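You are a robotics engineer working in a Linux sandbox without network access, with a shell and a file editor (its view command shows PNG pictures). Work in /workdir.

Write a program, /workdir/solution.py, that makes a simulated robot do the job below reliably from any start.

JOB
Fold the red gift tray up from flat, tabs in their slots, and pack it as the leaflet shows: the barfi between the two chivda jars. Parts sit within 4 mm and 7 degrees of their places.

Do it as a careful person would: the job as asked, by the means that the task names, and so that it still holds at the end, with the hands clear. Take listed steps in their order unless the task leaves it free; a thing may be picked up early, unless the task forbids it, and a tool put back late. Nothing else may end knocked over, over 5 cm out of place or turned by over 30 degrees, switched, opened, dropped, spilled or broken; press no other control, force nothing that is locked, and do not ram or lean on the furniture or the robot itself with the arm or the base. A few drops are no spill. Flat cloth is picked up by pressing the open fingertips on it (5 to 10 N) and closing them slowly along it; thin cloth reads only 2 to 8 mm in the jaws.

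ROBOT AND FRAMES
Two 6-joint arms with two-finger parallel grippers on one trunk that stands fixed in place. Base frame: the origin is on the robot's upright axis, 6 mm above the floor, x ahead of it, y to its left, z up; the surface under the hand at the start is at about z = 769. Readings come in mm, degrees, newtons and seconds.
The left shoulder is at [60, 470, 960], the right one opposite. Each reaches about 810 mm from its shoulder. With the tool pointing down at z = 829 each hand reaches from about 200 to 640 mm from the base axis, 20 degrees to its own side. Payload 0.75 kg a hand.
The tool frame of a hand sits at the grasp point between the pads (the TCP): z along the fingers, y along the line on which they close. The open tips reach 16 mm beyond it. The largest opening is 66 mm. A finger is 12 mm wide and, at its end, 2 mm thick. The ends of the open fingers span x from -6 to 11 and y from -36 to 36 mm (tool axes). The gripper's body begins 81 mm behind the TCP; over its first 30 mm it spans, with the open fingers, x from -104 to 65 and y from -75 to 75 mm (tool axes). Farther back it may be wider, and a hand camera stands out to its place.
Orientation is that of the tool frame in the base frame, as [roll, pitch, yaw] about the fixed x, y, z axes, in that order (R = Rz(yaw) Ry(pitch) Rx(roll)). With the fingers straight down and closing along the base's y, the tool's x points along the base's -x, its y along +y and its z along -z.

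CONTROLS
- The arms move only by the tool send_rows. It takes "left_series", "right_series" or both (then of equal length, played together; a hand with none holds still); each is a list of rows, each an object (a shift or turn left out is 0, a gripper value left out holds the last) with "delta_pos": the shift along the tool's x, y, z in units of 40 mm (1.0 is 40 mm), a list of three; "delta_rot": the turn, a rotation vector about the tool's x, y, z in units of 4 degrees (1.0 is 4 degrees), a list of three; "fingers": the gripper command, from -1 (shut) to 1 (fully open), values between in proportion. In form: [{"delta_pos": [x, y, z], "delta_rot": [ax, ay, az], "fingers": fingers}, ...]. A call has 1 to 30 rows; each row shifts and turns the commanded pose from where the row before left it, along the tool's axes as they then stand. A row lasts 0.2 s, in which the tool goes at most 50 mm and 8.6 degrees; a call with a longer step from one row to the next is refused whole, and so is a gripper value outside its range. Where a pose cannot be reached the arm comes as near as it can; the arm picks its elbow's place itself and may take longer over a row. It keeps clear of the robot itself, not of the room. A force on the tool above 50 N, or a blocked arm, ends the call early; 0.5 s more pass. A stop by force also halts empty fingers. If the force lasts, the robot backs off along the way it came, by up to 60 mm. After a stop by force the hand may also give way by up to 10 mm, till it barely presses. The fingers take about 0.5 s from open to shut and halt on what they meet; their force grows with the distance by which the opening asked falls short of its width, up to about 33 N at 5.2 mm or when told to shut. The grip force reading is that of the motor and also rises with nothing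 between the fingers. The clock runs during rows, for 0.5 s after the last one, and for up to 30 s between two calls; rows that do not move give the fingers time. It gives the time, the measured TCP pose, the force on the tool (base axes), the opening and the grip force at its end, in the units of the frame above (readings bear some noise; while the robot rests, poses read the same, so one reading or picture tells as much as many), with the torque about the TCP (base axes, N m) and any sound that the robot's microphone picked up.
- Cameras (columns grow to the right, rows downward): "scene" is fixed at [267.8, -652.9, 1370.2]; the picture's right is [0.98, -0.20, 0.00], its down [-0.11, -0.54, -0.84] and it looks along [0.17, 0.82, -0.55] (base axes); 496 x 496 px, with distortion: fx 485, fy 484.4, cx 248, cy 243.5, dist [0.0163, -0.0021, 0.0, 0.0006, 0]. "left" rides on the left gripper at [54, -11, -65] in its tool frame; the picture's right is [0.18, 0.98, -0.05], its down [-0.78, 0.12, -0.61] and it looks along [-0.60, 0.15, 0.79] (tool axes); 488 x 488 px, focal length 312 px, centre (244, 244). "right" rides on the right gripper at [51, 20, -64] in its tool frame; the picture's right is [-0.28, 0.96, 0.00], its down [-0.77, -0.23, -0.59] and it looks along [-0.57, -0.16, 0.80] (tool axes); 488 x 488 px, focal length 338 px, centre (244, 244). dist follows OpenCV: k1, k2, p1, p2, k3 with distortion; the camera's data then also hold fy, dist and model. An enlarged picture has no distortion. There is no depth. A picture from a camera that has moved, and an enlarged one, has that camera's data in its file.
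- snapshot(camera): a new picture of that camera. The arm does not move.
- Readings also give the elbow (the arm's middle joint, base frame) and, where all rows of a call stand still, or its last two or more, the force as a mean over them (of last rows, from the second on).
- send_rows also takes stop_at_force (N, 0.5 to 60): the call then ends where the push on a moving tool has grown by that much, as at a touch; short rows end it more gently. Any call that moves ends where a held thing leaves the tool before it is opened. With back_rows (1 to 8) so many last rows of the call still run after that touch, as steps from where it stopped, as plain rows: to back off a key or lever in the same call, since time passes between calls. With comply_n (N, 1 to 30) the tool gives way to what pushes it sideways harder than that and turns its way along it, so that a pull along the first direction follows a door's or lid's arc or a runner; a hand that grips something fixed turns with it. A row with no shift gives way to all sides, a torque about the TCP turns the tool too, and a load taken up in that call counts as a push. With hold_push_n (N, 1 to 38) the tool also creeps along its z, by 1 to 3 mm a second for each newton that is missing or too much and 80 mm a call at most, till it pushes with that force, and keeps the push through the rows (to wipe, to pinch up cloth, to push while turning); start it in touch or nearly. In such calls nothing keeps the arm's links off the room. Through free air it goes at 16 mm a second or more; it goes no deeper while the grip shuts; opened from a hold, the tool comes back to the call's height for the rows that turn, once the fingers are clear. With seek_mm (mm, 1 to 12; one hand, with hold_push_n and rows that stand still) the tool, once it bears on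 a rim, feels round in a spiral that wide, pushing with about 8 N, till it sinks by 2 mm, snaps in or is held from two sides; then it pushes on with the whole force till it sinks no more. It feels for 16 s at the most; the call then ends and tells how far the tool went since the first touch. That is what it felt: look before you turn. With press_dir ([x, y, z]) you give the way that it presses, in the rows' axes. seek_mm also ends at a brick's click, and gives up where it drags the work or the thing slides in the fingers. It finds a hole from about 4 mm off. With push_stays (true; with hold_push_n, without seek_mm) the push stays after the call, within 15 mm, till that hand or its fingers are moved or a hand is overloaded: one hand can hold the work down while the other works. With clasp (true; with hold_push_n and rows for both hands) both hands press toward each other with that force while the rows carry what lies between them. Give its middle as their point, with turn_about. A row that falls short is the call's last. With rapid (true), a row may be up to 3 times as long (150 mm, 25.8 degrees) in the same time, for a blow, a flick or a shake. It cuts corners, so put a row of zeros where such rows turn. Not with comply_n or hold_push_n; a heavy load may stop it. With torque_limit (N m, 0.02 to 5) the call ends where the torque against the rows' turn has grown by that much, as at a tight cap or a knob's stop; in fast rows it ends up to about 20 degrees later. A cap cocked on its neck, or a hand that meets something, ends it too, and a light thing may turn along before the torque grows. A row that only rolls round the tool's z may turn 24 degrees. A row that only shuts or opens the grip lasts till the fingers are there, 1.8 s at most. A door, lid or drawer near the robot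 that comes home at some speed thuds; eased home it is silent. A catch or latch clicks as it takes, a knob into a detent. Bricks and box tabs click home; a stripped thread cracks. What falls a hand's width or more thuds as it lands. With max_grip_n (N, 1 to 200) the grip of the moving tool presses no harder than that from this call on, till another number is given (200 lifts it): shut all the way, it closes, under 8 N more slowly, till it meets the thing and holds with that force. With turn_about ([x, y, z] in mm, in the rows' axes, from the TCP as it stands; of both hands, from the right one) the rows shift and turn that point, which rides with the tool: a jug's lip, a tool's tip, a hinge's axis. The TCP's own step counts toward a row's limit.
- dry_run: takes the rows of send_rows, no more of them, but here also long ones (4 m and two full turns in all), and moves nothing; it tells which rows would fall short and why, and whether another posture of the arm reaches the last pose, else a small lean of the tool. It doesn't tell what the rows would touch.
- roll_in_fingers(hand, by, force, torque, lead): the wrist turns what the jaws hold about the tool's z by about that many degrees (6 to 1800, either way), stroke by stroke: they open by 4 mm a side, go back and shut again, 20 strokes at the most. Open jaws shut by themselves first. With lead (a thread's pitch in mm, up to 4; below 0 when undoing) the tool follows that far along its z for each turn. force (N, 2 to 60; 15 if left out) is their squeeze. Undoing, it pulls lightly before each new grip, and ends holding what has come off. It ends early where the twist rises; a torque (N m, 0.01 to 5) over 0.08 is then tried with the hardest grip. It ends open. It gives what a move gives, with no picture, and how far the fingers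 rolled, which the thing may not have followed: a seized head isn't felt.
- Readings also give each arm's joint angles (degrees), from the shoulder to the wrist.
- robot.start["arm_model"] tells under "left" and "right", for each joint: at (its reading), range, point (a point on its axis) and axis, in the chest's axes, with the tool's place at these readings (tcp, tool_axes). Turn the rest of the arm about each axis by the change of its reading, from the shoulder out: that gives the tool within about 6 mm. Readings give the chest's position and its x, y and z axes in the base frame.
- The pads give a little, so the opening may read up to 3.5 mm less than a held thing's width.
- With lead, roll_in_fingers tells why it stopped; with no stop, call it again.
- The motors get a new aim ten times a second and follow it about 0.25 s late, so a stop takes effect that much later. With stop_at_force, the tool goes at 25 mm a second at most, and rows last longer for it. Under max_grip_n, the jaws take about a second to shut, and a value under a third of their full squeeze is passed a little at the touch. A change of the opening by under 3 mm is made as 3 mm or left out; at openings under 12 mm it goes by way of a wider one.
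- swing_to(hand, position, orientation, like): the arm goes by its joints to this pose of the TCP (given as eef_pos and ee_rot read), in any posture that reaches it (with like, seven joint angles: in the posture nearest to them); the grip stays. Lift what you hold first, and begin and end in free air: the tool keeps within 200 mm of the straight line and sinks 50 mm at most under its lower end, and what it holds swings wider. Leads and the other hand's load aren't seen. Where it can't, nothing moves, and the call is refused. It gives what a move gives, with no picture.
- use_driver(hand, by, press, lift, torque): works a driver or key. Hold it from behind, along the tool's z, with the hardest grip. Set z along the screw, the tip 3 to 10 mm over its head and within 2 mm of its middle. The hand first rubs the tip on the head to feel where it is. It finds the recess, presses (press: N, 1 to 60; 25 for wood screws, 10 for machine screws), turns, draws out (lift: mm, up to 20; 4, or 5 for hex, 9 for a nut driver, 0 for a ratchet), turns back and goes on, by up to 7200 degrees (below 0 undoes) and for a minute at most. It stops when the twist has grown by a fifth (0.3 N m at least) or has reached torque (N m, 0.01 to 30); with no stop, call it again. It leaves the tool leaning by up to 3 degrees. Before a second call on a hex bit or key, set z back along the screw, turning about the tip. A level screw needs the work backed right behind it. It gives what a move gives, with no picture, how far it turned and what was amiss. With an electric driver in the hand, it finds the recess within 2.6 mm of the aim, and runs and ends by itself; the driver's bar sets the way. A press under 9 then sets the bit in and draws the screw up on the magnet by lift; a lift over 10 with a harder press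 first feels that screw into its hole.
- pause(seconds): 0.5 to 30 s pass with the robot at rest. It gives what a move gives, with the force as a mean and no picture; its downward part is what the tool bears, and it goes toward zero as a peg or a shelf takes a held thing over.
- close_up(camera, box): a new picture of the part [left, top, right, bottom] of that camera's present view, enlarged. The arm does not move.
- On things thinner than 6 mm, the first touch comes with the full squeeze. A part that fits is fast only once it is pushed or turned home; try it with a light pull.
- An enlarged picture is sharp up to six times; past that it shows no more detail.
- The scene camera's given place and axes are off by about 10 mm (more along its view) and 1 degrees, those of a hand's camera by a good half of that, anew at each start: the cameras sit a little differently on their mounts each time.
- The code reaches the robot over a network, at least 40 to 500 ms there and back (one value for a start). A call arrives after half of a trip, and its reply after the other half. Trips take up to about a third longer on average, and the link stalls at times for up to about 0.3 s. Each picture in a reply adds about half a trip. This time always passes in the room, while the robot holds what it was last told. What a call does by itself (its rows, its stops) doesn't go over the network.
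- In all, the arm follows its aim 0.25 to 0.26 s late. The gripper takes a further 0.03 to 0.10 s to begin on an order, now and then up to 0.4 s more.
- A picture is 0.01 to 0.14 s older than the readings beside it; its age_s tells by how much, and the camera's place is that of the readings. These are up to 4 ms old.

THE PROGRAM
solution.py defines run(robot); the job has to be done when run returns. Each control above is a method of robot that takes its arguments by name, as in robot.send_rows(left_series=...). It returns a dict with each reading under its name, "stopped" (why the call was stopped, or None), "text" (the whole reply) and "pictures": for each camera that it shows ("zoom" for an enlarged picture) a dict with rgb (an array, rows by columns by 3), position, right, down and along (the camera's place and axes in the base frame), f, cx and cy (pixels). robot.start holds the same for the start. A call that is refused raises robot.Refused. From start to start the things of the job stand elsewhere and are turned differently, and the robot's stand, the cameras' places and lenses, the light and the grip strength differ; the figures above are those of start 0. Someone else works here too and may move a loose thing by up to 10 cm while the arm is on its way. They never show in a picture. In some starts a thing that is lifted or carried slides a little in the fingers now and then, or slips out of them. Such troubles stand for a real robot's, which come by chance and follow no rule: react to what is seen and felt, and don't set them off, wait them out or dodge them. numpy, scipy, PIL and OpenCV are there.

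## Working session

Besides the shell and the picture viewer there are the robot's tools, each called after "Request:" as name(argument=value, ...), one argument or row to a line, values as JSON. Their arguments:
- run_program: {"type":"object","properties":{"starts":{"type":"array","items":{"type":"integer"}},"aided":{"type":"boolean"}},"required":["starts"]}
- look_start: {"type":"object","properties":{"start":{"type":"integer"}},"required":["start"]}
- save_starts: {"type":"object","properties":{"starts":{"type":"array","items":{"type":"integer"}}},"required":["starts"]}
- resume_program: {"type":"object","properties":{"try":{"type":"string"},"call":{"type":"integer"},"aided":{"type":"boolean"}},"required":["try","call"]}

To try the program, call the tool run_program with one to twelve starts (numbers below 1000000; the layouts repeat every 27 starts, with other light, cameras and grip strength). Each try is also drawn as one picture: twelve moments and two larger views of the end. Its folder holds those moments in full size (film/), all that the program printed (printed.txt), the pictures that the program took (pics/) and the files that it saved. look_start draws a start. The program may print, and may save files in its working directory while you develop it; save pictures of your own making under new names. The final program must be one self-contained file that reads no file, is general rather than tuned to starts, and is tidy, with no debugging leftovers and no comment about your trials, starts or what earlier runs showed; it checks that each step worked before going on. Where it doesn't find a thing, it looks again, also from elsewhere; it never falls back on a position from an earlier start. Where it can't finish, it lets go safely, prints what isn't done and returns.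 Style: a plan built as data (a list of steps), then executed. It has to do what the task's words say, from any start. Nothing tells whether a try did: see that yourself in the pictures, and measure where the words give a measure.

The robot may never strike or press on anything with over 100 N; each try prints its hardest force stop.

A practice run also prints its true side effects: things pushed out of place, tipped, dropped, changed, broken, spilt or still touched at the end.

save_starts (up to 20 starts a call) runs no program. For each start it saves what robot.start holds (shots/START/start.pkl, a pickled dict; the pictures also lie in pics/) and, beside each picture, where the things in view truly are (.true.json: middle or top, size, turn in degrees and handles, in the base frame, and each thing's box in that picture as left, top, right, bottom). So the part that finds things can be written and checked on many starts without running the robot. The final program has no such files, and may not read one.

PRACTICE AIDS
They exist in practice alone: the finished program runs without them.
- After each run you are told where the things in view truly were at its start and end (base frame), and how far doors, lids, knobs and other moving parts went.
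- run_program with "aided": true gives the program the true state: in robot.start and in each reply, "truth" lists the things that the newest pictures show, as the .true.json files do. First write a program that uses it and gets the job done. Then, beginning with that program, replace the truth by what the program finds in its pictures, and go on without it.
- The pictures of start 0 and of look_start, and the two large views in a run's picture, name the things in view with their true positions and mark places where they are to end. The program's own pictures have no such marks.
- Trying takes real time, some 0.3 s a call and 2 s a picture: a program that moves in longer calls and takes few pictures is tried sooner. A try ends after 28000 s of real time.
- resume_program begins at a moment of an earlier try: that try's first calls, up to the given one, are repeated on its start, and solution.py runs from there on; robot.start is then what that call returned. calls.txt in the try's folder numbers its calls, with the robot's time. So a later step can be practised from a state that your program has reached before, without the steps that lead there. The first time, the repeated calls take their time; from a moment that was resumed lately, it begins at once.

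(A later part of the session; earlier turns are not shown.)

```bash
cd /workdir && ls && wc -l src/*.py && cat mk.sh fin.sh p.sh && cat s.py
```

```text
ed.py
exp
fin.sh
last.sh
lib.py
mk.sh
mont.py
old
p.sh
pics
res.py
runs
s.py
shots
solution.py
src
start0
summ.py
t1.py
t10.py
t11.py
t12.py
t13.py
t14.py
t15.py
t16.py
t17.py
t18.py
t19.py
t2.py
t20.py
t21.py
t22.py
t23.py
t24.py
t25.py
t26.py
t27.py
t3.py
t4.py
t5.py
t6.py
t7.py
t8.py
t9.py
v1.py
v2.py
v3.py
v4.py
   158 src/a_geom.py
   284 src/b_arm.py
   145 src/c_see.py
   220 src/d_tray.py
    99 src/dev.py
   207 src/e_cell.py
   135 src/f_fold.py
   249 src/g_end.py
   108 src/h_move.py
   146 src/i_item.py
   229 src/j_pack.py
   126 src/k_plan.py
     1 src/model.py
  2107 total
cd /workdir; cat src/[a-z]_*.py src/dev.py exp/$1.py > solution.py
cd /workdir; cat src/[a-z]_*.py | grep -v '# DEV' | python3 -c "
import sys,re; print(re.sub(r'\n{4,}','\n\n\n',sys.stdin.read()),end='')" > solution.py; python3 -m pyflakes solution.py 2>/dev/null; python3 -c "import solution"; wc -l solution.py
# p.sh RUN START [grep-v pattern]
sed 's/  */ /g' /workdir/runs/$(printf %03d $1)_start$2/printed.txt | grep -v "${3:-zzzz}" | grep -v '^ *$' | cut -c1-175
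import sys,glob,re
for d in sorted(glob.glob('/workdir/runs/%03d_start*'%int(sys.argv[1])),key=lambda d:int(d.split('start')[1])):
    L=[re.sub(' +',' ',l).strip() for l in open(d+'/printed.txt')]; out={}; seen=''; seats=[]
    for i,l in enumerate(L):
        if l.startswith('Trouble'):
            k=re.sub(r'Trouble while trying to |, tabs in their slots|stopped in row \d+ ','',l)[:110]; out.setdefault(k,[]).append(L[i+1].split()[1] if L[i+1].startswith('at #') else '')
        elif l.startswith(('FAIL','Not done','The tray is f')): out[l[:250 if l[0]=='F' else 50]]=[]
        elif ' seen ' in l: seen=l.split('||')[0]
        elif re.match(r'#\d+ seat',l): seats.append(l.split('|')[1].split()[1])
        elif re.match(r'#\d+ doubled',l): seats.append('/')
    print('==',d.split('_')[-1],'seats',' '.join(seats),seen)
    for k,v in out.items(): print('  ',k,'x%d %s'%(len(v),' '.join(v[:3])) if v else '')
```

```bash
cd /workdir && cat src/a_geom.py src/b_arm.py
```

```text
import contextlib
import math
import re
from collections import namedtuple
from functools import partial

import cv2
import numpy as np
from scipy.ndimage import grey_erosion, map_coordinates
from scipy.optimize import least_squares
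from scipy.spatial.distance import cdist
from scipy.spatial.transform import Rotation

X, Y, Z = np.eye(3)
SIDE = {"left": 1.0, "right": -1.0}


def unit(v):
    v = np.asarray(v, float)
    return v / np.linalg.norm(v)


def rotvec(v):
    return cv2.Rodrigues(np.asarray(v, float))[0]


def turn(axis, degrees):
    return rotvec(unit(axis) * math.radians(degrees))


def log_rot(R):
    return Rotation.from_matrix(R).as_rotvec()


def pose(R=None, p=(0, 0, 0)):
    T = np.eye(4)
    if R is not None:
        T[:3, :3] = R
    T[:3, 3] = p
    return T


def inv(T):
    return pose(T[:3, :3].T, -T[:3, :3].T @ T[:3, 3])


def apply(T, points):
    return np.asarray(points, float) @ T[:3, :3].T + T[:3, 3]


def about(point, axis, degrees):
    R = turn(axis, degrees)
    return pose(R, np.asarray(point, float) - R @ point)


def facing(z, y):
    """Tool axes with the fingers along z, closing as nearly as can be along y."""
    z = unit(z)
    x = unit(np.cross(y, z))
    return np.column_stack([x, np.cross(z, x), z])


def gap(A, B):
    """Distance and angle between two poses."""
    return np.linalg.norm(A[:3, 3] - B[:3, 3]), math.degrees(np.linalg.norm(log_rot(A[:3, :3].T @ B[:3, :3])))


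def blend(A, B, t):
    return pose(A[:3, :3] @ rotvec(t * log_rot(A[:3, :3].T @ B[:3, :3])), A[:3, 3] + t * (B[:3, 3] - A[:3, 3]))


def small(x):
    """The pose made of a shift in mm and a rotation vector in degrees."""
    return pose(rotvec(np.radians(x[3:6])), x[:3])


def level(x, y, z, yaw):
    return pose(turn(Z, yaw), (x, y, z))


def heading(v):
    return math.degrees(math.atan2(v[1], v[0]))


def ray(degrees):
    return np.array([math.cos(math.radians(degrees)), math.sin(math.radians(degrees))])


def span(start, end, step):
    """Even steps from start to end, without the start."""
    return np.linspace(start, end, int(abs(end - start) / step) + 2)[1:]


def raised(T, by):
    return pose(None, by * Z) @ T


def at_tip(R, point, finger=0, width=0.0):
    """The tool pose that puts the tip of one finger (-1 or 1; 0 is midway) at a point."""
    return pose(R, np.asarray(point, float) - R @ (3, finger * width / 2, 16))


class Chain:
    """Kinematics of one arm, from the model that the robot gives."""

    def __init__(self, start, hand):
        m = start["arm_model"][hand]
        used = [i for i, a in enumerate(m["axis"]) if np.any(a)]
        chest = np.array(start["chest position"])
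        self.used = used
        self.at = np.array(m["at"])[used]
        self.range = np.array(m["range"])[used]
        self.points = np.array(m["point"])[used] + chest
        self.axes = np.array(m["axis"])[used]
        self.home = pose(Rotation.from_matrix(np.array(m["tool_axes"]).T).as_matrix(), m["tcp"] + chest)
        self.shoulder = self.points[1]
        self.sign = np.sign(self.axes[0][2])
        upper = self.points[2] - self.shoulder
        self.upper = np.linalg.norm(upper)
        self.crook = math.acos(upper[2] / self.upper) * np.sign(np.cross(Z, upper) @ self.axes[1]) - math.radians(self.at[1])
        self.fore = np.linalg.norm(self.points[4] - self.points[2])
        self.hand = np.linalg.norm(self.home[:3, 3] - self.points[4])

    def forward(self, q):
        """The tool's pose, and the joints' points and axes, at the joint angles q."""
        T, points, axes = np.eye(4), [], []
        for p, a, d in zip(self.points, self.axes, np.asarray(q) - self.at):
            points.append(apply(T, p))
            axes.append(T[:3, :3] @ a)
            T = T @ about(p, a, d)
        return T @ self.home, np.array(points), np.array(axes)

    def stretch(self, T):
        return np.linalg.norm(T[:3, 3] - self.hand * T[:3, 2] - self.shoulder) / (self.upper + self.fore)

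    def solve(self, T, near=None):
        """Joint angles for a pose, elbow up, with the wrist flipped as near as can be to other angles; None if it is too far."""
        w = T[:3, 3] - self.hand * T[:3, 2] - self.shoulder
        d = np.linalg.norm(w)
        if not 120 < d < self.upper + self.fore - 1:
            return None
        waist = math.atan2(w[1], w[0])
        line = math.acos(w[2] / d)
        upper = line - math.acos((self.upper ** 2 + d * d - self.fore ** 2) / (2 * self.upper * d))
        fore = line + math.acos((self.fore ** 2 + d * d - self.upper ** 2) / (2 * self.fore * d))
        R = (rotvec(Z * waist) @ rotvec(Y * fore)).T @ T[:3, :3]
        s = self.sign
        flip = 1.0 if R[:2, 2] @ ray(0 if near is None else s * near[3]) > 0 or (near is None and R[2, 2] < 0.85) else -1.0
        return np.degrees([s * waist, upper - self.crook, fore - upper + self.crook, s * math.atan2(flip * R[1, 2], flip * R[0, 2]),
                           flip * math.acos(np.clip(R[2, 2], -1, 1)), s * math.atan2(flip * R[2, 1], -flip * R[2, 0])])

    def loads(self, q):
        """The torques of the arm's own weight on its joints, and those of one newton at the tool."""
        T, points, axes = self.forward(q)
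        weight = np.zeros(6)
        for p, kg, n in ((points[1:3].mean(0), 0.8, 2), (points[[2, 4]].mean(0), 0.95, 3), (apply(T, [-15, 0, -120]), 0.85, 6)):
            weight[:n] += kg * 9.81e-3 * (np.cross(p - points, -Z) * axes).sum(1)[:n]
        return weight, np.cross(axes, T[:3, 3] - points) / 1000


# ---------------------------------------------------------------- the arms

OPEN = 66.0
PLATE_EDGE, PLATE_TOP = 205.0, 835.0  # bounds of the plate on which the arms stand
# Balls that cover a gripper's body, in the tool's axes.
HAND = np.array([(0, -52, -100, 30), (0, 0, -100, 30), (0, 52, -100, 30), (0, 0, -135, 42), (0, 0, -175, 42), (0, 0, -215, 42),
                 (-78, 0, -105, 35), (-45, 0, -130, 25)], float)
GIVE = np.array([0.7, 0.18, 0.2, 2.0, 0.8, 5.0])  # degrees that each joint yields to one N m
# A joint rests off its command by: its load, a constant, its friction, and friction that grows with the load.
LAG = np.array([[0, 0, 0.3, 0], [0.14, 0, 0.25, 0.065], [0.15, 0, 0.55, 0], [1.3, 0, 0.25, 0], [0, 0, 0.3, 0], [5, 0, 0.45, 0]])
LAG_DOUBT = np.array([[0.01, 0.1, 0.3, 0.01], [0.1, 0.1, 0.2, 0.04], [0.1, 0.1, 0.3, 0.04], [0.6, 0.1, 0.3, 0.2], [0.5, 0.1, 0.3, 0.2], [2, 0.1, 0.4, 0.5]])


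class Trouble(Exception):
    """A step did not go as it should."""


class Refusal(Trouble):
    """A move is not possible, and was not begun."""


class Link:
    """Calls the robot, and keeps its newest readings and the count of clicks heard."""

    def __init__(self, robot):
        self.robot, self.last, self.clicks, self.arms = robot, robot.start, 0, []

    def call(self, control, **arguments):
        try:
            reply = getattr(self.robot, control)(**arguments)
        except self.robot.Refused as why:
            raise Refusal(f"{control} was refused: {why}") from None
        if "left_eef_pos" in reply:
            self.last = reply
        self.clicks += str(reply.get("heard")).count("click")
        return reply


class Arm:
    """Moves a hand through true poses: it makes up for the joints' offsets, sag and friction.

    A waypoint is a pose, or a tuple of pose, opening and, if wanted, the force to press with."""

    def __init__(self, link, hand):
        self.link, self.hand, self.chain = link, hand, Chain(link.last, hand)
        self.given_mount = inv(self.read()) @ camera_pose(link.last["pictures"][hand])
        self.errors = np.zeros(15)  # of the six joints, the camera's place and turn, and the place of the arm's foot
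        self.lag, self.rests = LAG.copy(), []
        self.sent = self.aim = self.read()
        self.way, self.push, self.bias = np.zeros(6), np.zeros(3), np.zeros(3)
        self.width, self.parked, self.may_slide = self.opening(), None, False
        link.arms.append(self)

    def reading(self, name):
        return self.link.last[f"{self.hand}_{name}"]

    def read(self):
        return pose(Rotation.from_euler("xyz", self.reading("ee_rot"), degrees=True).as_matrix(), self.reading("eef_pos"))

    def joints(self):
        return np.array(self.reading("joint angles"))[self.chain.used]

    def opening(self):
        return self.reading("grip_width")

    def true(self, read, q, errors):
        return pose(None, errors[12:15]) @ self.chain.forward(q + errors[:6])[0] @ inv(self.chain.forward(q)[0]) @ read

    def now(self):
        return self.true(self.read(), self.joints(), self.errors)

    def mount(self):
        return self.given_mount @ small(self.errors[6:12])

    def sight(self):
        """The direction, in the tool's axes, in which the camera looks out between the fingertips."""
        tips = apply(inv(self.mount()), (3, 0, 16))
        return self.mount()[:3, :3] @ unit((tips[0] / tips[2], -0.17, 1))

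    def tip(self, finger=0):
        return apply(self.now(), (3, finger * self.opening() / 2, 16))

    def solve(self, T, near=None):
        """The true joint angles for a true pose, or None."""
        q = self.chain.solve(pose(None, -self.errors[12:]) @ T, near)
        return q if q is not None and np.all(q > self.chain.range[:, 0]) and np.all(q < self.chain.range[:, 1]) else None

    def stretch(self, T):
        return self.chain.stretch(pose(None, -self.errors[12:]) @ T)

    def reaches(self, *path, stretch=0.98):
        """Whether the arm can go through these poses with room in every joint, and without its wrist coming straight."""
        room, last = 6 + (0.98 - stretch) * 100, None
        for T in path:
            hand = np.vstack([apply(T, HAND[:, :3]) - HAND[:, 3:], apply(T, [(0, 0, -10), (25, 0, -60)]) - 45])[:, ::2]
            free = np.all(np.any(hand > (PLATE_EDGE + 3 * room - 18, PLATE_TOP + 10), axis=1))
            q = self.solve(T, last) if free and 1.2 - stretch < self.stretch(T) < stretch else None
            if q is None or np.any(q < self.chain.range[:, 0] + room) or np.any(q > self.chain.range[:, 1] - room):
                return False
            if last is not None:
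                bends = np.linalg.norm(np.linspace(last[4] * ray(last[3]), q[4] * ray(q[3]), 6), axis=1)
                if bends.min() < room + 3 or abs(q[5] - last[5]) > 150 or q[4] * last[4] < 0:
                    return False
            last = q
        return True

    def swing_to_first(self, poses):
        """Swing to the first of these poses to which there is a way, and tell whether there was one."""
        for T in poses:
            if self.reaches(T, stretch=0.96):
                with contextlib.suppress(Refusal):
                    self.swing(T)
                    return True
        return False

    def balls(self, T, width):
        """Centres and radii of balls that cover the hand and the arm with the tool at T."""
        fingers = [(1, s * (width / 2 + 0.22 * d), 16 - d, 7 + 0.2 * d) for s in (-1, 1) for d in (4, 12, 21, 31, 43, 57, 73)]
        hand = np.vstack([fingers, HAND, (*self.mount()[:3, 3], 15)])
        centres, radii, q = apply(T, hand[:, :3]), hand[:, 3], self.solve(T)
        if q is None:
            return centres, radii
        p = self.chain.forward(q)[1] + self.errors[12:]
        return np.vstack([centres, np.linspace(p[1], p[2], 7), np.linspace(p[2], p[4], 7)]), np.r_[radii, np.full(14, 50)]

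    def lowest(self, T):
        centres, radii = self.balls(T, OPEN)
        return (centres[:, 2] - radii)[centres[:, 0] > PLATE_EDGE].min(initial=T[2, 3])

    def leaning(self, point, lean, roll=0.0, aside=0.0):
        """Tool axes with the fingers down, tipped away from the shoulder by lean and to its left by aside."""
        return turn(Z, heading(point - self.chain.shoulder)) @ turn(X, aside) @ turn(Y, -lean) @ facing(-Z, Y) @ turn(Z, roll)

    def _terms(self, weight):
        return np.column_stack([weight, np.ones(6), -self.way, -self.way * np.abs(weight)])

    def _command(self, q, push):
        weight, lever = self.chain.loads(q)
        return q - self.errors[:6] - (self.lag * self._terms(weight)).sum(1) + GIVE * (lever @ push)

    def _solve(self, T, near=None):
        q = self.solve(pose(None, self.bias) @ T, near)
        if q is None:
            raise Refusal(f"the {self.hand} hand does not reach there")
        return q

    def _learn(self, command, moved):
        """Refit the lag of the joints with where they have now come to rest in free air."""
        self.rests.append((self._terms(self.chain.loads(command)[0]) * moved[:, None], self.joints() - command))
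        for j in range(6):
            A, b = np.array([r[0][j] for r in self.rests]), np.array([r[1][j] for r in self.rests])
            self.lag[j] = LAG[j] + np.linalg.solve(A.T @ A + np.diag((0.1 / LAG_DOUBT[j]) ** 2), A.T @ np.clip(b - A @ LAG[j], -2, 2))

    def swing(self, T):
        """Go to a pose by the joints, through free air. A parked arm turns before it reaches out, so as not to sweep the table."""
        if self.parked is self.aim:
            self._turn(self.aim, toward=T)
        self._swing(T)

    def park(self, T):
        self._turn(T, toward=self.now())
        self._swing(T)
        self.parked = self.aim

    def _turn(self, drawn_in, toward):
        """Take the posture of one pose in the direction of another, if their directions differ much."""
        q, other = self.solve(drawn_in), self.solve(toward)
        if other is not None and abs(other[0] - q[0]) > 20:
            with contextlib.suppress(Refusal):
                self._swing(about(self.chain.shoulder, self.chain.axes[0], other[0] - q[0]) @ drawn_in)

    def _swing(self, T):
        self.bias, self.push = np.zeros(3), np.zeros(3)
        q = self._solve(T)
        change = q - self.joints() - self.errors[:6]
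        self.way = np.sign(change)
        command = self._command(q, self.push)
        S = self.chain.forward(command)[0]
        reply = self.link.call("swing_to", hand=self.hand, position=S[:3, 3].tolist(), like=np.insert(command, 2, 0).tolist(),
                               orientation=Rotation.from_matrix(S[:3, :3]).as_euler("xyz", degrees=True).tolist())
        self.sent, self.aim = S, T
        self._check(reply)
        self._learn(command, np.abs(change) > 2)

    def go(self, *path, step=20.0, swivel=6.0, wait=0, grip=None):
        """Go straight through waypoints, by at most step mm and swivel degrees a row; grip limits the squeeze."""
        commands, sent, aim, width, push = [], self.sent, self.aim, self.width, self.push
        last = self.solve(pose(None, self.bias) @ aim, self.joints())
        for point in path:
            T, w, F = (*point, np.zeros(3))[:3] if isinstance(point, tuple) else (point, width, np.zeros(3))
            shares = span(0, 1, 1 / max(1e-3, *np.divide(gap(aim, T), (step, swivel))))
            harder = (F - push) * shares[0] * (np.linalg.norm(F) > np.linalg.norm(push) + 5)
            for t in shares:
                q = self._solve(blend(aim, T, t), self.joints() if last is None else last)
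                if last is not None:
                    self.way = np.clip(self.way + (q - last + GIVE * (self.chain.loads(q)[1] @ harder)) / 0.15, -1, 1)
                S = self.chain.forward(self._command(q, push + t * (F - push)))[0]
                fingers = {"fingers": float(np.clip(2 * (width + t * (w - width)) / OPEN - 1, -1, 1))}
                commands += [(blend(sent, S, part), fingers) for part in span(0, 1, 1 / max(1e-3, *np.divide(gap(sent, S), (48, 8.3))))]
                last, sent = q, S
            aim, width, push = T, w, np.asarray(F, float)
        self.aim, self.width, self.push = aim, width, push
        self._send(commands + [(sent, {})] * wait, {"max_grip_n": grip} if grip else {})

    def _send(self, commands, options):
        """Send commanded poses, each with its order to the fingers, as rows."""
        while commands:
            rows = []
            for S, fingers in commands[:30]:
                D, self.sent = inv(self.sent) @ S, S
                shift, swivel = D[:3, 3] / 40, np.degrees(log_rot(D[:3, :3])) / 4
                rows.append({"delta_pos": shift.round(6).tolist(), "delta_rot": swivel.round(6).tolist(), **fingers})
            reply = self.link.call("send_rows", **{self.hand + "_series": rows}, **options)
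            slip = self.may_slide and re.search(r"row (\d+).*held thing left", reply.get("stopped") or "")
            if slip:
                other, commands = self.link.arms[self.link.arms[0] is self], commands[min(int(slip[1]), len(commands)) - 1:]
                commands[:1] = self._back_to(*commands[0])
                other._send(other._back_to(other.sent, {}), {})
            else:
                commands = commands[30:]
                self._check(reply)

    def _halt(self):
        """The pose in which the hand was stopped. Unless it bears on something, it has sagged since."""
        return raised(self.read(), 0 if self.push[2] < -15 else np.clip(9 - self.reading("force")[2], 0, 9))

    def _back_to(self, S, fingers):
        """The commands that take up an earlier one again after a stop."""
        self.sent = self._halt()
        return [(blend(self.sent, S, t), fingers) for t in (0.35, 0.7, 1)]

    @contextlib.contextmanager
    def sliding(self):
        """For work in which the fingers are meant to slide over the card, so that this is no reason to stop."""
        self.may_slide = True
        try:
            yield
        finally:
            self.may_slide = False

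    def _check(self, reply):
        """After a shortfall this arm holds the pose that it has got to, and after a stop both do."""
        why = reply.get("stopped") or next((key for key in reply if "out of reach" in key), None)
        if why:
            for arm in self.link.arms if reply.get("stopped") else [self]:
                arm.sent, arm.aim, arm.width = arm._halt(), arm.now(), arm.opening()
                arm.bias, arm.push = np.zeros(3), np.zeros(3)
            raise Trouble(f"the {self.hand} hand was stopped: {why}")

    def trim(self):
        """Allow from here on for the error that the hand now has, in free air."""
        self.bias = self.bias + np.clip(self.aim[:3, 3] - self.now()[:3, 3], -6, 6) * (0.8, 0.8, 0.4)

    def lower(self, T):
        """Go down to T in short stages, and tell whether nothing was in the way."""
        first = self.aim
        for t in span(0, 1, 16 / (gap(first, T)[0] + 1)):
            self.go(blend(first, T, t), step=8)
            if gap(self.now(), self.aim)[0] > 8 and self.now()[2, 3] > self.aim[2, 3] + 3:
                return False
        return True

    def settle(self, T):
        """Come to rest exactly at T. Friction eats small corrections, so each try is a new run-up from above and aside."""
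        run_up = pose(None, 15 * Z + 6 * unit(np.cross(Z, T[:3, 3] - self.chain.shoulder))) @ T
        for allowed in np.linspace(0.8, 2, 7):
            self.go(run_up, run_up, run_up, T, step=6)
            error = np.clip((T - self.now())[:3, 3] * (1, 1, 0), -4, 4)
            if np.linalg.norm(error) < allowed:
                break
            self.bias = self.bias + 0.65 * error

    def grip(self, width, force=None, wait=2):
        self.go((self.aim, width, self.push), wait=wait, grip=force)

    def drawn_in(self, T):
        """The pose T, or the nearest one toward the shoulder if it is too far."""
        inward = unit((self.chain.shoulder - T[:3, 3]) * (1, 1, 0))
        return next((S for d in range(0, 300, 5) for S in [pose(None, d * inward) @ T] if self.stretch(S) < 0.98), T)

    def rise(self, by):
        self.go(*[self.drawn_in(raised(self.aim, part * by)) for part in (0.3, 0.6, 1)])
```

```bash
cd /workdir && cat src/c_see.py src/d_tray.py
```

```text
# ---------------------------------------------------------------- pictures

def camera_pose(picture):
    axes = np.column_stack([picture["right"], picture["down"], picture["along"]])
    return pose(Rotation.from_matrix(axes).as_matrix(), picture["position"])


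def sample(picture, pixels):
    return map_coordinates(picture, [pixels[..., 1], pixels[..., 0]], order=1)


def tint(rgb, colour):
    """How strongly each pixel has this colour, and which pixels have it."""
    r, g, b = cv2.split(cv2.GaussianBlur(rgb.astype(np.float32), (0, 0), 0.8))
    if colour == "red":
        strength = (r - g) / (r + g + 20)
        return strength, (strength > 0.2) & (b < 0.8 * r) & (g - b < 0.6 * (r - g))
    if colour == "purple":
        strength = (b - g) / (b + g + 20)
        return strength, (b > r) & ((strength > 0.16) & (r > 0.9 * g) | (b > g + 17) & (r > g + 12))
    strength = (np.minimum(r, g) - b) / (g + b + 20)
    return strength, (strength > 0.2) & (r > 0.95 * g) & (g > 0.62 * r)


class View:
    """A picture without distortion, its camera's true pose, and the pixels that the robot may hide."""

    def __init__(self, picture, camera, balls):
        self.rgb, self.camera = picture["rgb"], camera
        self.f, self.centre = picture["f"], np.array([picture["cx"], picture["cy"]], float)
        self.free = np.ones(self.rgb.shape[:2], np.uint8)
        if picture.get("dist") is not None:
            K = np.array([[self.f, 0, self.centre[0]], [0, picture["fy"], self.centre[1]], [0, 0, 1]])
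            square = np.array([K[0], [0, self.f, self.centre[1]], K[2]])
            self.rgb, self.free = (cv2.undistort(a, K, np.array(picture["dist"], float), None, square) for a in (self.rgb, self.free))
        self.free &= (self.on_plane(np.indices(self.free.shape).reshape(2, -1).T[:, ::-1], PLATE_TOP)[:, 0] > PLATE_EDGE).reshape(self.free.shape)
        rim = np.array([ray(a) for a in range(0, 360, 30)])
        for c, r in zip(apply(inv(camera), balls[0]), balls[1] + 5):
            if c[2] > r:
                disc = c + r * rim @ facing(c, Y)[:, :2].T
                cv2.fillConvexPoly(self.free, np.int32(np.clip(disc[:, :2] / disc[:, 2:] * self.f + self.centre, -5000, 5000)), 0)

    def project(self, points):
        c = apply(inv(self.camera), points)
        return c[..., :2] / np.maximum(c[..., 2:], 20) * self.f + self.centre

    def scale(self, point):
        """Pixels to a millimetre at a point."""
        return self.f / np.linalg.norm(point - self.camera[:3, 3])

    def on_plane(self, pixels, z):
        d = np.column_stack([(pixels - self.centre) / self.f, np.ones(len(pixels))]) @ self.camera[:3, :3].T
        return self.camera[:3, 3] + d * ((z - self.camera[2, 3]) / np.minimum(d[:, 2:], -0.05))

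    def patches(self, colour):
        """The patches of one colour, holes filled, the largest first."""
        self.strength, mask = tint(self.rgb, colour)
        mask = cv2.morphologyEx(np.uint8(mask), cv2.MORPH_OPEN, np.ones((2, 2)))
        mask = cv2.morphologyEx(mask, cv2.MORPH_CLOSE, np.ones((7, 7)))
        outlines = sorted(cv2.findContours(mask, cv2.RETR_EXTERNAL, cv2.CHAIN_APPROX_NONE)[0], key=cv2.contourArea, reverse=True)
        return [cv2.drawContours(np.zeros_like(mask), [c], 0, 1, -1) for c in outlines[:12] if cv2.contourArea(c) > 40]

    def take(self, mask):
        """Take this mask as the thing to be fitted, and find its border to a part of a pixel."""
        self.coarse = cv2.resize(mask * 255, None, fx=0.5, fy=0.5, interpolation=cv2.INTER_AREA) > 127
        self.counts = self.free[::2, ::2][:self.coarse.shape[0], :self.coarse.shape[1]] > 0
        usable = cv2.erode(self.free, np.ones((9, 9)), borderValue=0)
        p = np.vstack([np.zeros((0, 2), int)] + [c[::3, 0] for c in cv2.findContours(mask, cv2.RETR_EXTERNAL, cv2.CHAIN_APPROX_NONE)[0]])
        p = p[usable[p[:, 1], p[:, 0]] > 0]
        inward = np.dstack(np.gradient(cv2.GaussianBlur(np.float32(mask), (0, 0), 2))[::-1])[p[:, 1], p[:, 0]]
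        inward /= np.linalg.norm(inward, axis=1, keepdims=True) + 1e-9
        s = np.arange(-3.5, 3.1, 0.5)
        line = p[:, None] + s[:, None] * inward[:, None]
        rise = np.maximum(np.diff(sample(self.strength, line), axis=1), 0) ** 2 + 1e-12
        self.border = p + inward * (rise @ (s[1:] - 0.25) / rise.sum(1))[:, None]

    def outlines(self, solids):
        corners = np.split(self.project(np.vstack(solids)), np.cumsum([len(s) for s in solids])[:-1])
        return [c[cv2.convexHull(np.float32(c), returnPoints=False)[:, 0]] for c in corners]

    def drawn(self, solids):
        mask = np.zeros(self.coarse.shape, np.uint8)
        for outline in self.outlines(solids):
            cv2.fillConvexPoly(mask, np.int32(outline * 8 - 4), 1, shift=4)
        return mask > 0

    def mismatch(self, solids):
        """The area in which these convex solids and the mask differ, as a share of the mask."""
        return np.count_nonzero((self.drawn(solids) != self.coarse) & self.counts) / (np.count_nonzero(self.coarse & self.counts) + 10)

    def misses(self, solids):
        """By how many pixels each point of the border lies outside these convex solids."""
        result = np.full(len(self.border), 1e3)
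        for corners in self.outlines(solids):
            normals = (np.roll(corners, -1, 0) - corners)[:, ::-1] * (1, -1)
            normals /= np.linalg.norm(normals, axis=1, keepdims=True) + 1e-12
            result = np.minimum(result, (normals @ self.border.T - (corners * normals).sum(1)[:, None]).max(0))
        return result


def descend(cost, x, steps, rounds=4):
    """Lower a cost one number at a time, in ever smaller steps."""
    x, best = np.array(x, float), cost(x)
    for scale in 0.5 ** np.arange(rounds):
        for _ in range(12):
            before = best
            for i in np.nonzero(steps)[0]:
                for sign in (1, -1):
                    trial = x.copy()
                    trial[i] += sign * scale * steps[i]
                    value = cost(trial)
                    if value < best:
                        x, best = trial, value
                        break
            if best == before:
                break
    return x, best


def fit(views, shape, doubt, starts=None):
    """The numbers x for which the solids shape(x) match the views, each expected within its doubt of 0.

    Also gives the share of the border that is explained, and the fit's Jacobian."""
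    doubt = np.asarray(doubt, float)
    loose = doubt > 0

    def rough(x):
        solids = shape(x)
        return np.mean([v.mismatch(solids) for v in views]) + 0.001 * np.sum(np.log1p((x[loose] / doubt[loose]) ** 2))

    def misses(y):
        x[loose] = y
        solids = shape(x)
        return np.concatenate([v.misses(solids) for v in views])

    def residuals(y, scale):
        e = misses(y) / scale
        return np.r_[e / np.sqrt(1 + e * e / 4), 3 * y / doubt[loose]]

    x = min((descend(rough, s, doubt) for s in starts or [np.zeros(len(doubt))]), key=lambda found: found[1])[0]
    for scale in (2.5, 0.7):
        result = least_squares(residuals, x[loose], args=(scale,), x_scale=doubt[loose], max_nfev=25, ftol=1e-4)
    return x, np.mean(np.r_[np.abs(misses(result.x)) < 2, np.zeros(3)]), result.jac


# ---------------------------------------------------------------- the tray

# In the tray's own axes x runs along it, toward the end that is being folded, and z is 0 on the table.
CARD = 3.0
HALF_WIDTH, WALL, HEIGHT = 69.0, 63.0, 66.0
EAR_CREASE = 104.9
END_CREASES = (108.3, 171.3, 178.2)
FLAP_END = 239.1


def plate(half):
    """The corners of both faces of a piece of card."""
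    return np.array([[(x, y, z) for x, y in half] for z in (0, CARD)], float)


def mirrored(half):
    return plate(half + [(x, -y) for x, y in half])


FLOOR = mirrored([(-108.3, 69), (108.3, 69)])
LONG_WALL = plate([(-104.9, 69), (104.9, 69), (104.9, 131.9), (-104.9, 131.9)])
EAR = plate([(104.9, 129.9), (144.9, 127.2), (169.7, 113.9), (169.7, 76.2), (165.7, 72.2), (104.9, 72.2)])
END = [mirrored([(108.3, 68.7), (113, 70.4), (171.8, 70.4)]), mirrored([(171.3, 66.5), (178.2, 66.3)]),
       mirrored([(178.2, 66.3), (FLAP_END, 63.4)])]
# Places in Tray.angles, by side (the sign of y) and end (the sign of x).
WALLS = {1: 0, -1: 1}
EARS = {(1, 1): 2, (1, -1): 3, (-1, 1): 4, (-1, -1): 5}
ENDS = {1: [6, 7, 8], -1: [9, 10, 11]}


class Tray:
    """Where the tray lies, and how far each of its creases is folded."""

    def __init__(self, place, angles=None):
        self.place, self.angles = place, np.zeros(12) if angles is None else np.array(angles, float)

    def at(self, x, y, z=0.0):
        return apply(self.place, (x, y, z))

    def bent(self, changes):
        return Tray(self.place, [changes.get(i, angle) for i, angle in enumerate(self.angles)])

    def closed(self, end):
        return bool(np.all(self.angles[ENDS[end]] == 90))

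    def play(self):
        """How freely each crease may have moved: a closed end holds its ears, and nearly holds the long walls."""
        play = np.array([1] * 6 + [0.6, 0.15, 0.6] * 2)
        for end in filter(self.closed, ENDS):
            play[ENDS[end] + [EARS[end, 1], EARS[end, -1]]] = 0
            play[list(WALLS.values())] *= 0.17
        return play

    def reversed(self):
        """The same tray, with its axes turned toward the other end."""
        return Tray(self.place @ level(0, 0, 0, 180), self.angles[[1, 0, 5, 4, 3, 2, 9, 10, 11, 6, 7, 8]])

    def parts(self):
        """Each piece of card, with the pose that takes it from the flat blank to where it is."""
        yield self.place, FLOOR
        for side, i in WALLS.items():
            wall = about((0, HALF_WIDTH, CARD / 2), X, self.angles[i])
            yield self.place @ np.diag([1, side, 1, 1]) @ wall, LONG_WALL
            for end in ENDS:
                yield self.place @ np.diag([end, side, 1, 1]) @ wall @ about((EAR_CREASE, 0, CARD / 2), -Y, self.angles[EARS[end, side]]), EAR
        for end, creases in ENDS.items():
            T = self.place @ np.diag([end, 1, 1, 1])
            for x, i, faces in zip(END_CREASES, creases, END):
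                T = T @ about((x, 0, CARD / 2), -Y, self.angles[i])
                yield T, faces

    def solids(self, eye):
        """What looks red from the eye: the near face of each piece, and of the outer end walls their edges too."""
        return [apply(T, np.vstack(faces) if faces is END[0] else faces[int((eye - T[:3, 3]) @ T[:3, 2] > 0)]) for T, faces in self.parts()]

    def holds(self, points):
        return np.all(np.abs(apply(inv(self.place), points)[..., :2]) < (100, HALF_WIDTH), axis=-1)

    def distance(self, points):
        """How far points are from the walls of the finished tray."""
        p = apply(inv(self.place), points)
        return np.max([(np.abs(p[..., :2]) - (110, 72)).max(-1), ((99.8, 67.5) - np.abs(p[..., :2])).min(-1), p[..., 2] - HEIGHT], axis=0)

    def corners(self):
        return np.vstack([apply(T, np.vstack(faces)) for T, faces in self.parts()])


def take_red(view, tray):
    """Take the red patches of a view that can belong to the tray, and not the leaflet's drawings."""
    patches = view.patches("red")
    if not patches:
        raise Trouble("the tray is not in view")
    expected = np.zeros_like(patches[0])
    for outline in view.outlines(tray.solids(view.camera[:3, 3])):
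        cv2.fillConvexPoly(expected, np.int32(outline), 1)
    view.take(sum(p for p in patches if p.sum() > 0.4 * patches[0].sum() or (p & expected).sum() > 0.8 * p.sum()))


def sight_blank(view, place, shift, tilt):
    """The flat blank's pose as this view has it, in all six numbers, and the weights of their errors."""
    take_red(view, Tray(place))
    middle = view.on_plane(2 * np.argwhere(view.coarse).mean(0)[None, ::-1], place[2, 3])[0]
    pivot = inv(place) @ pose(place[:3, :3], middle)

    def moved(x):
        return place @ pivot @ small(x) @ inv(pivot)

    x, explained, jacobian = fit([view], lambda x: Tray(moved(x)).solids(view.camera[:3, 3]), [shift] * 3 + [tilt] * 3)
    spread = 4 * np.linalg.inv(jacobian.T @ jacobian) + np.diag([0.3, 0.3, 0.4, 0.08, 0.08, 0.08]) ** 2
    return moved(x), pivot, np.linalg.cholesky(np.linalg.inv(spread)).T, explained


def sight_tray(view, guess, shift=8.0, bend=12.0):
    """The tray as this view has it, found from a guess; the share of its border that is explained; and of its area that is not."""
    take_red(view, guess)

    def moved(x):
        return Tray(guess.place @ small(x), guess.angles + x[6:])

    def shape(x):
        return moved(x).solids(view.camera[:3, 3])

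    x, explained, _ = fit([view], shape, np.r_[shift, shift, 1, 0.3, 0.3, shift / 2, bend * guess.play()])
    seen = moved(x)
    return Tray(level(*seen.place[:2, 3], guess.place[2, 3], heading(seen.place[:3, 0])), seen.angles), explained, view.mismatch(shape(x))


def centred(view, tray):
    """The finished tray, set exactly by where the red ends on its four rims in a view from above."""
    redness, steps, shift = np.float32(view.rgb) @ (1, -1, 0), np.arange(-5, 5.1, 0.25), np.zeros(3)
    for outward, at, half in ((X, 109.8, 55), (-X, 109.8, 55), (Y, 67.8, 90), (-Y, 67.8, 90)):
        rim = np.linspace(-half, half, 80)[:, None, None] * np.cross(Z, outward) + (at + steps[:, None]) * outward + (HEIGHT - 1) * Z
        fall = np.maximum(-np.diff(sample(redness, view.project(apply(tray.place, rim))).mean(0)), 1e-3) ** 4
        shift += outward * (fall @ (steps[1:] + steps[:-1])) / fall.sum() / 4
    return Tray(tray.place @ pose(None, shift), tray.angles)


def guess_blank(view):
    """A first pose of the blank, from the size and the long axis of the largest red patch."""
    patches = view.patches("red")
    if not patches:
        raise Trouble("no red tray is in view")
    pixels = cv2.findContours(patches[0], cv2.RETR_EXTERNAL, cv2.CHAIN_APPROX_NONE)[0][0][:, 0]
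    eye, z = view.camera[2, 3], view.camera[2, 3] - 700
    area = sum(cv2.contourArea(cv2.convexHull(np.float32(s[:, :2]))) for s in Tray(np.eye(4)).solids(Z))
    z = eye - (eye - z) * math.sqrt(area / cv2.contourArea(np.float32(view.on_plane(pixels, z)[:, :2])))
    m = cv2.moments(np.float32(view.on_plane(pixels, z)[:, :2]))
    return level(m["m10"] / m["m00"], m["m01"] / m["m00"], z, heading((m["mu20"] - m["mu02"], 2 * m["mu11"])) / 2 % 180)


class TableMap:
    """The bare table round the blank, as far out from it as the views agree on no edge; and where other things stand."""

    CELL = 2.0
    HALF = np.array([820.0, 480.0])
    TALL = 250.0  # the height that other things are taken to have

    def __init__(self):
        x, y = np.meshgrid(*(np.arange(-h, h, self.CELL) for h in self.HALF))
        self.grid = np.dstack([x, y, 0 * x])
        self.edges, self.looks, self.top = np.zeros((3, *x.shape), np.uint8)

    def add(self, view, blank, wide=True):
        """Count the edges in a view in which the flat blank has this pose. In a wide view the table's top is what is greenest."""
        points = apply(blank, self.grid)
        pixels = np.float32(view.project(points))
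        flat = np.log(cv2.remap(cv2.GaussianBlur(np.float32(view.rgb), (0, 0), 0.7), pixels, None, cv2.INTER_LINEAR) + 20)
        step = np.hypot(*np.gradient(cv2.GaussianBlur(flat, (0, 0), 0.8), axis=(0, 1))).max(2)
        steep = np.linalg.norm(points - view.camera[:3, 3], axis=2) < 2.4 * (view.camera[2, 3] - blank[2, 3])
        known = cv2.erode(cv2.remap(view.free, pixels, None, cv2.INTER_NEAREST), np.ones((11, 11))) & steep
        edges = cv2.dilate(np.uint8(step > 0.03), np.ones((3, 3))) & known
        self.edges += edges
        self.looks += known
        smooth = cv2.morphologyEx(known - edges, cv2.MORPH_OPEN, np.ones((13, 13))) > 0
        if wide and smooth.any():
            greenness = cv2.blur(flat[..., 1] - flat[..., 0], (3, 3))
            _, labels, stats, _ = cv2.connectedComponentsWithStats(np.uint8(smooth & (greenness > np.percentile(greenness[smooth], 90) - 0.065)))
            self.top |= (labels > 0) & (stats[labels, cv2.CC_STAT_AREA] > 1500)

    def finish(self, blank):
        self.blank = blank
        covered = np.zeros(self.looks.shape, np.uint8)
        for solid in Tray(np.eye(4)).solids(Z):
            cv2.fillConvexPoly(covered, cv2.convexHull(np.int32((solid[:, :2] + self.HALF) / self.CELL)), 1)
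        covered = cv2.dilate(covered, np.ones((15, 15)))
        table = cv2.erode(cv2.fillConvexPoly(0 * covered, cv2.convexHull(cv2.findNonZero(self.top if self.top.any() else covered)), 1), np.ones((15, 15)))
        taken = table & (self.looks > 0) & ~cv2.dilate(self.top | covered, np.ones((7, 7)))
        self.others = apply(blank, self.grid[::4, ::4][taken[::4, ::4] > 0])[:, :2]
        bare = np.uint8(self.edges < 0.45 * self.looks) | covered
        middle, flags = tuple(self.HALF / self.CELL), cv2.INTER_NEAREST | cv2.WARP_FILL_OUTLIERS
        rays = np.minimum.accumulate(cv2.warpPolar(bare, (700, 1440), middle, 350, flags), axis=1)
        rays = cv2.morphologyEx(rays, cv2.MORPH_OPEN, np.ones((25, 1)))
        bare = cv2.warpPolar(rays, bare.shape[::-1], middle, 350, flags | cv2.WARP_INVERSE_MAP)
        self.bare = self._distances(bare)
        # Card may also pass over the table's front edge, as far as the robot's own plate.
        toward_robot = -blank[0, :2] * 90 / self.CELL
        beyond = cv2.warpAffine(bare, np.column_stack([np.eye(2), toward_robot]), bare.shape[::-1], flags=cv2.INTER_NEAREST)
        ahead = np.all(apply(blank, self.grid)[..., :2] > (PLATE_EDGE, Tray(blank).corners()[:, 1].min()), axis=2)
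        self.airy = self._distances(bare | beyond & ahead)
        self.grid = None

    def _distances(self, mask):
        return np.float16(self.CELL * (cv2.distanceTransform(mask, cv2.DIST_L2, 5) - cv2.distanceTransform(1 - mask, cv2.DIST_L2, 5)))

    def room(self, points, overhang=False):
        """How far each of these points is from the end of the bare table."""
        p = (apply(inv(self.blank), points)[..., :2] + self.HALF) / self.CELL
        p = np.int32(np.clip(p, 0, np.array(self.bare.shape[::-1]) - 1))
        return np.float32((self.airy if overhang else self.bare)[p[..., 1], p[..., 0]])

    def intrusion(self, centres, radii):
        """How deep these balls go into the space that is kept free round other things."""
        low = centres[:, 2] - radii < self.blank[2, 3] + self.TALL
        return np.max(radii[low, None] + 20 - cdist(centres[low, :2], self.others), initial=0)

    def take_as_low(self, point):
        """What is close round one of the sweets is only the board that they wait on."""
        self.others = self.others[np.linalg.norm(self.others - point[:2], axis=1) > 120]
```

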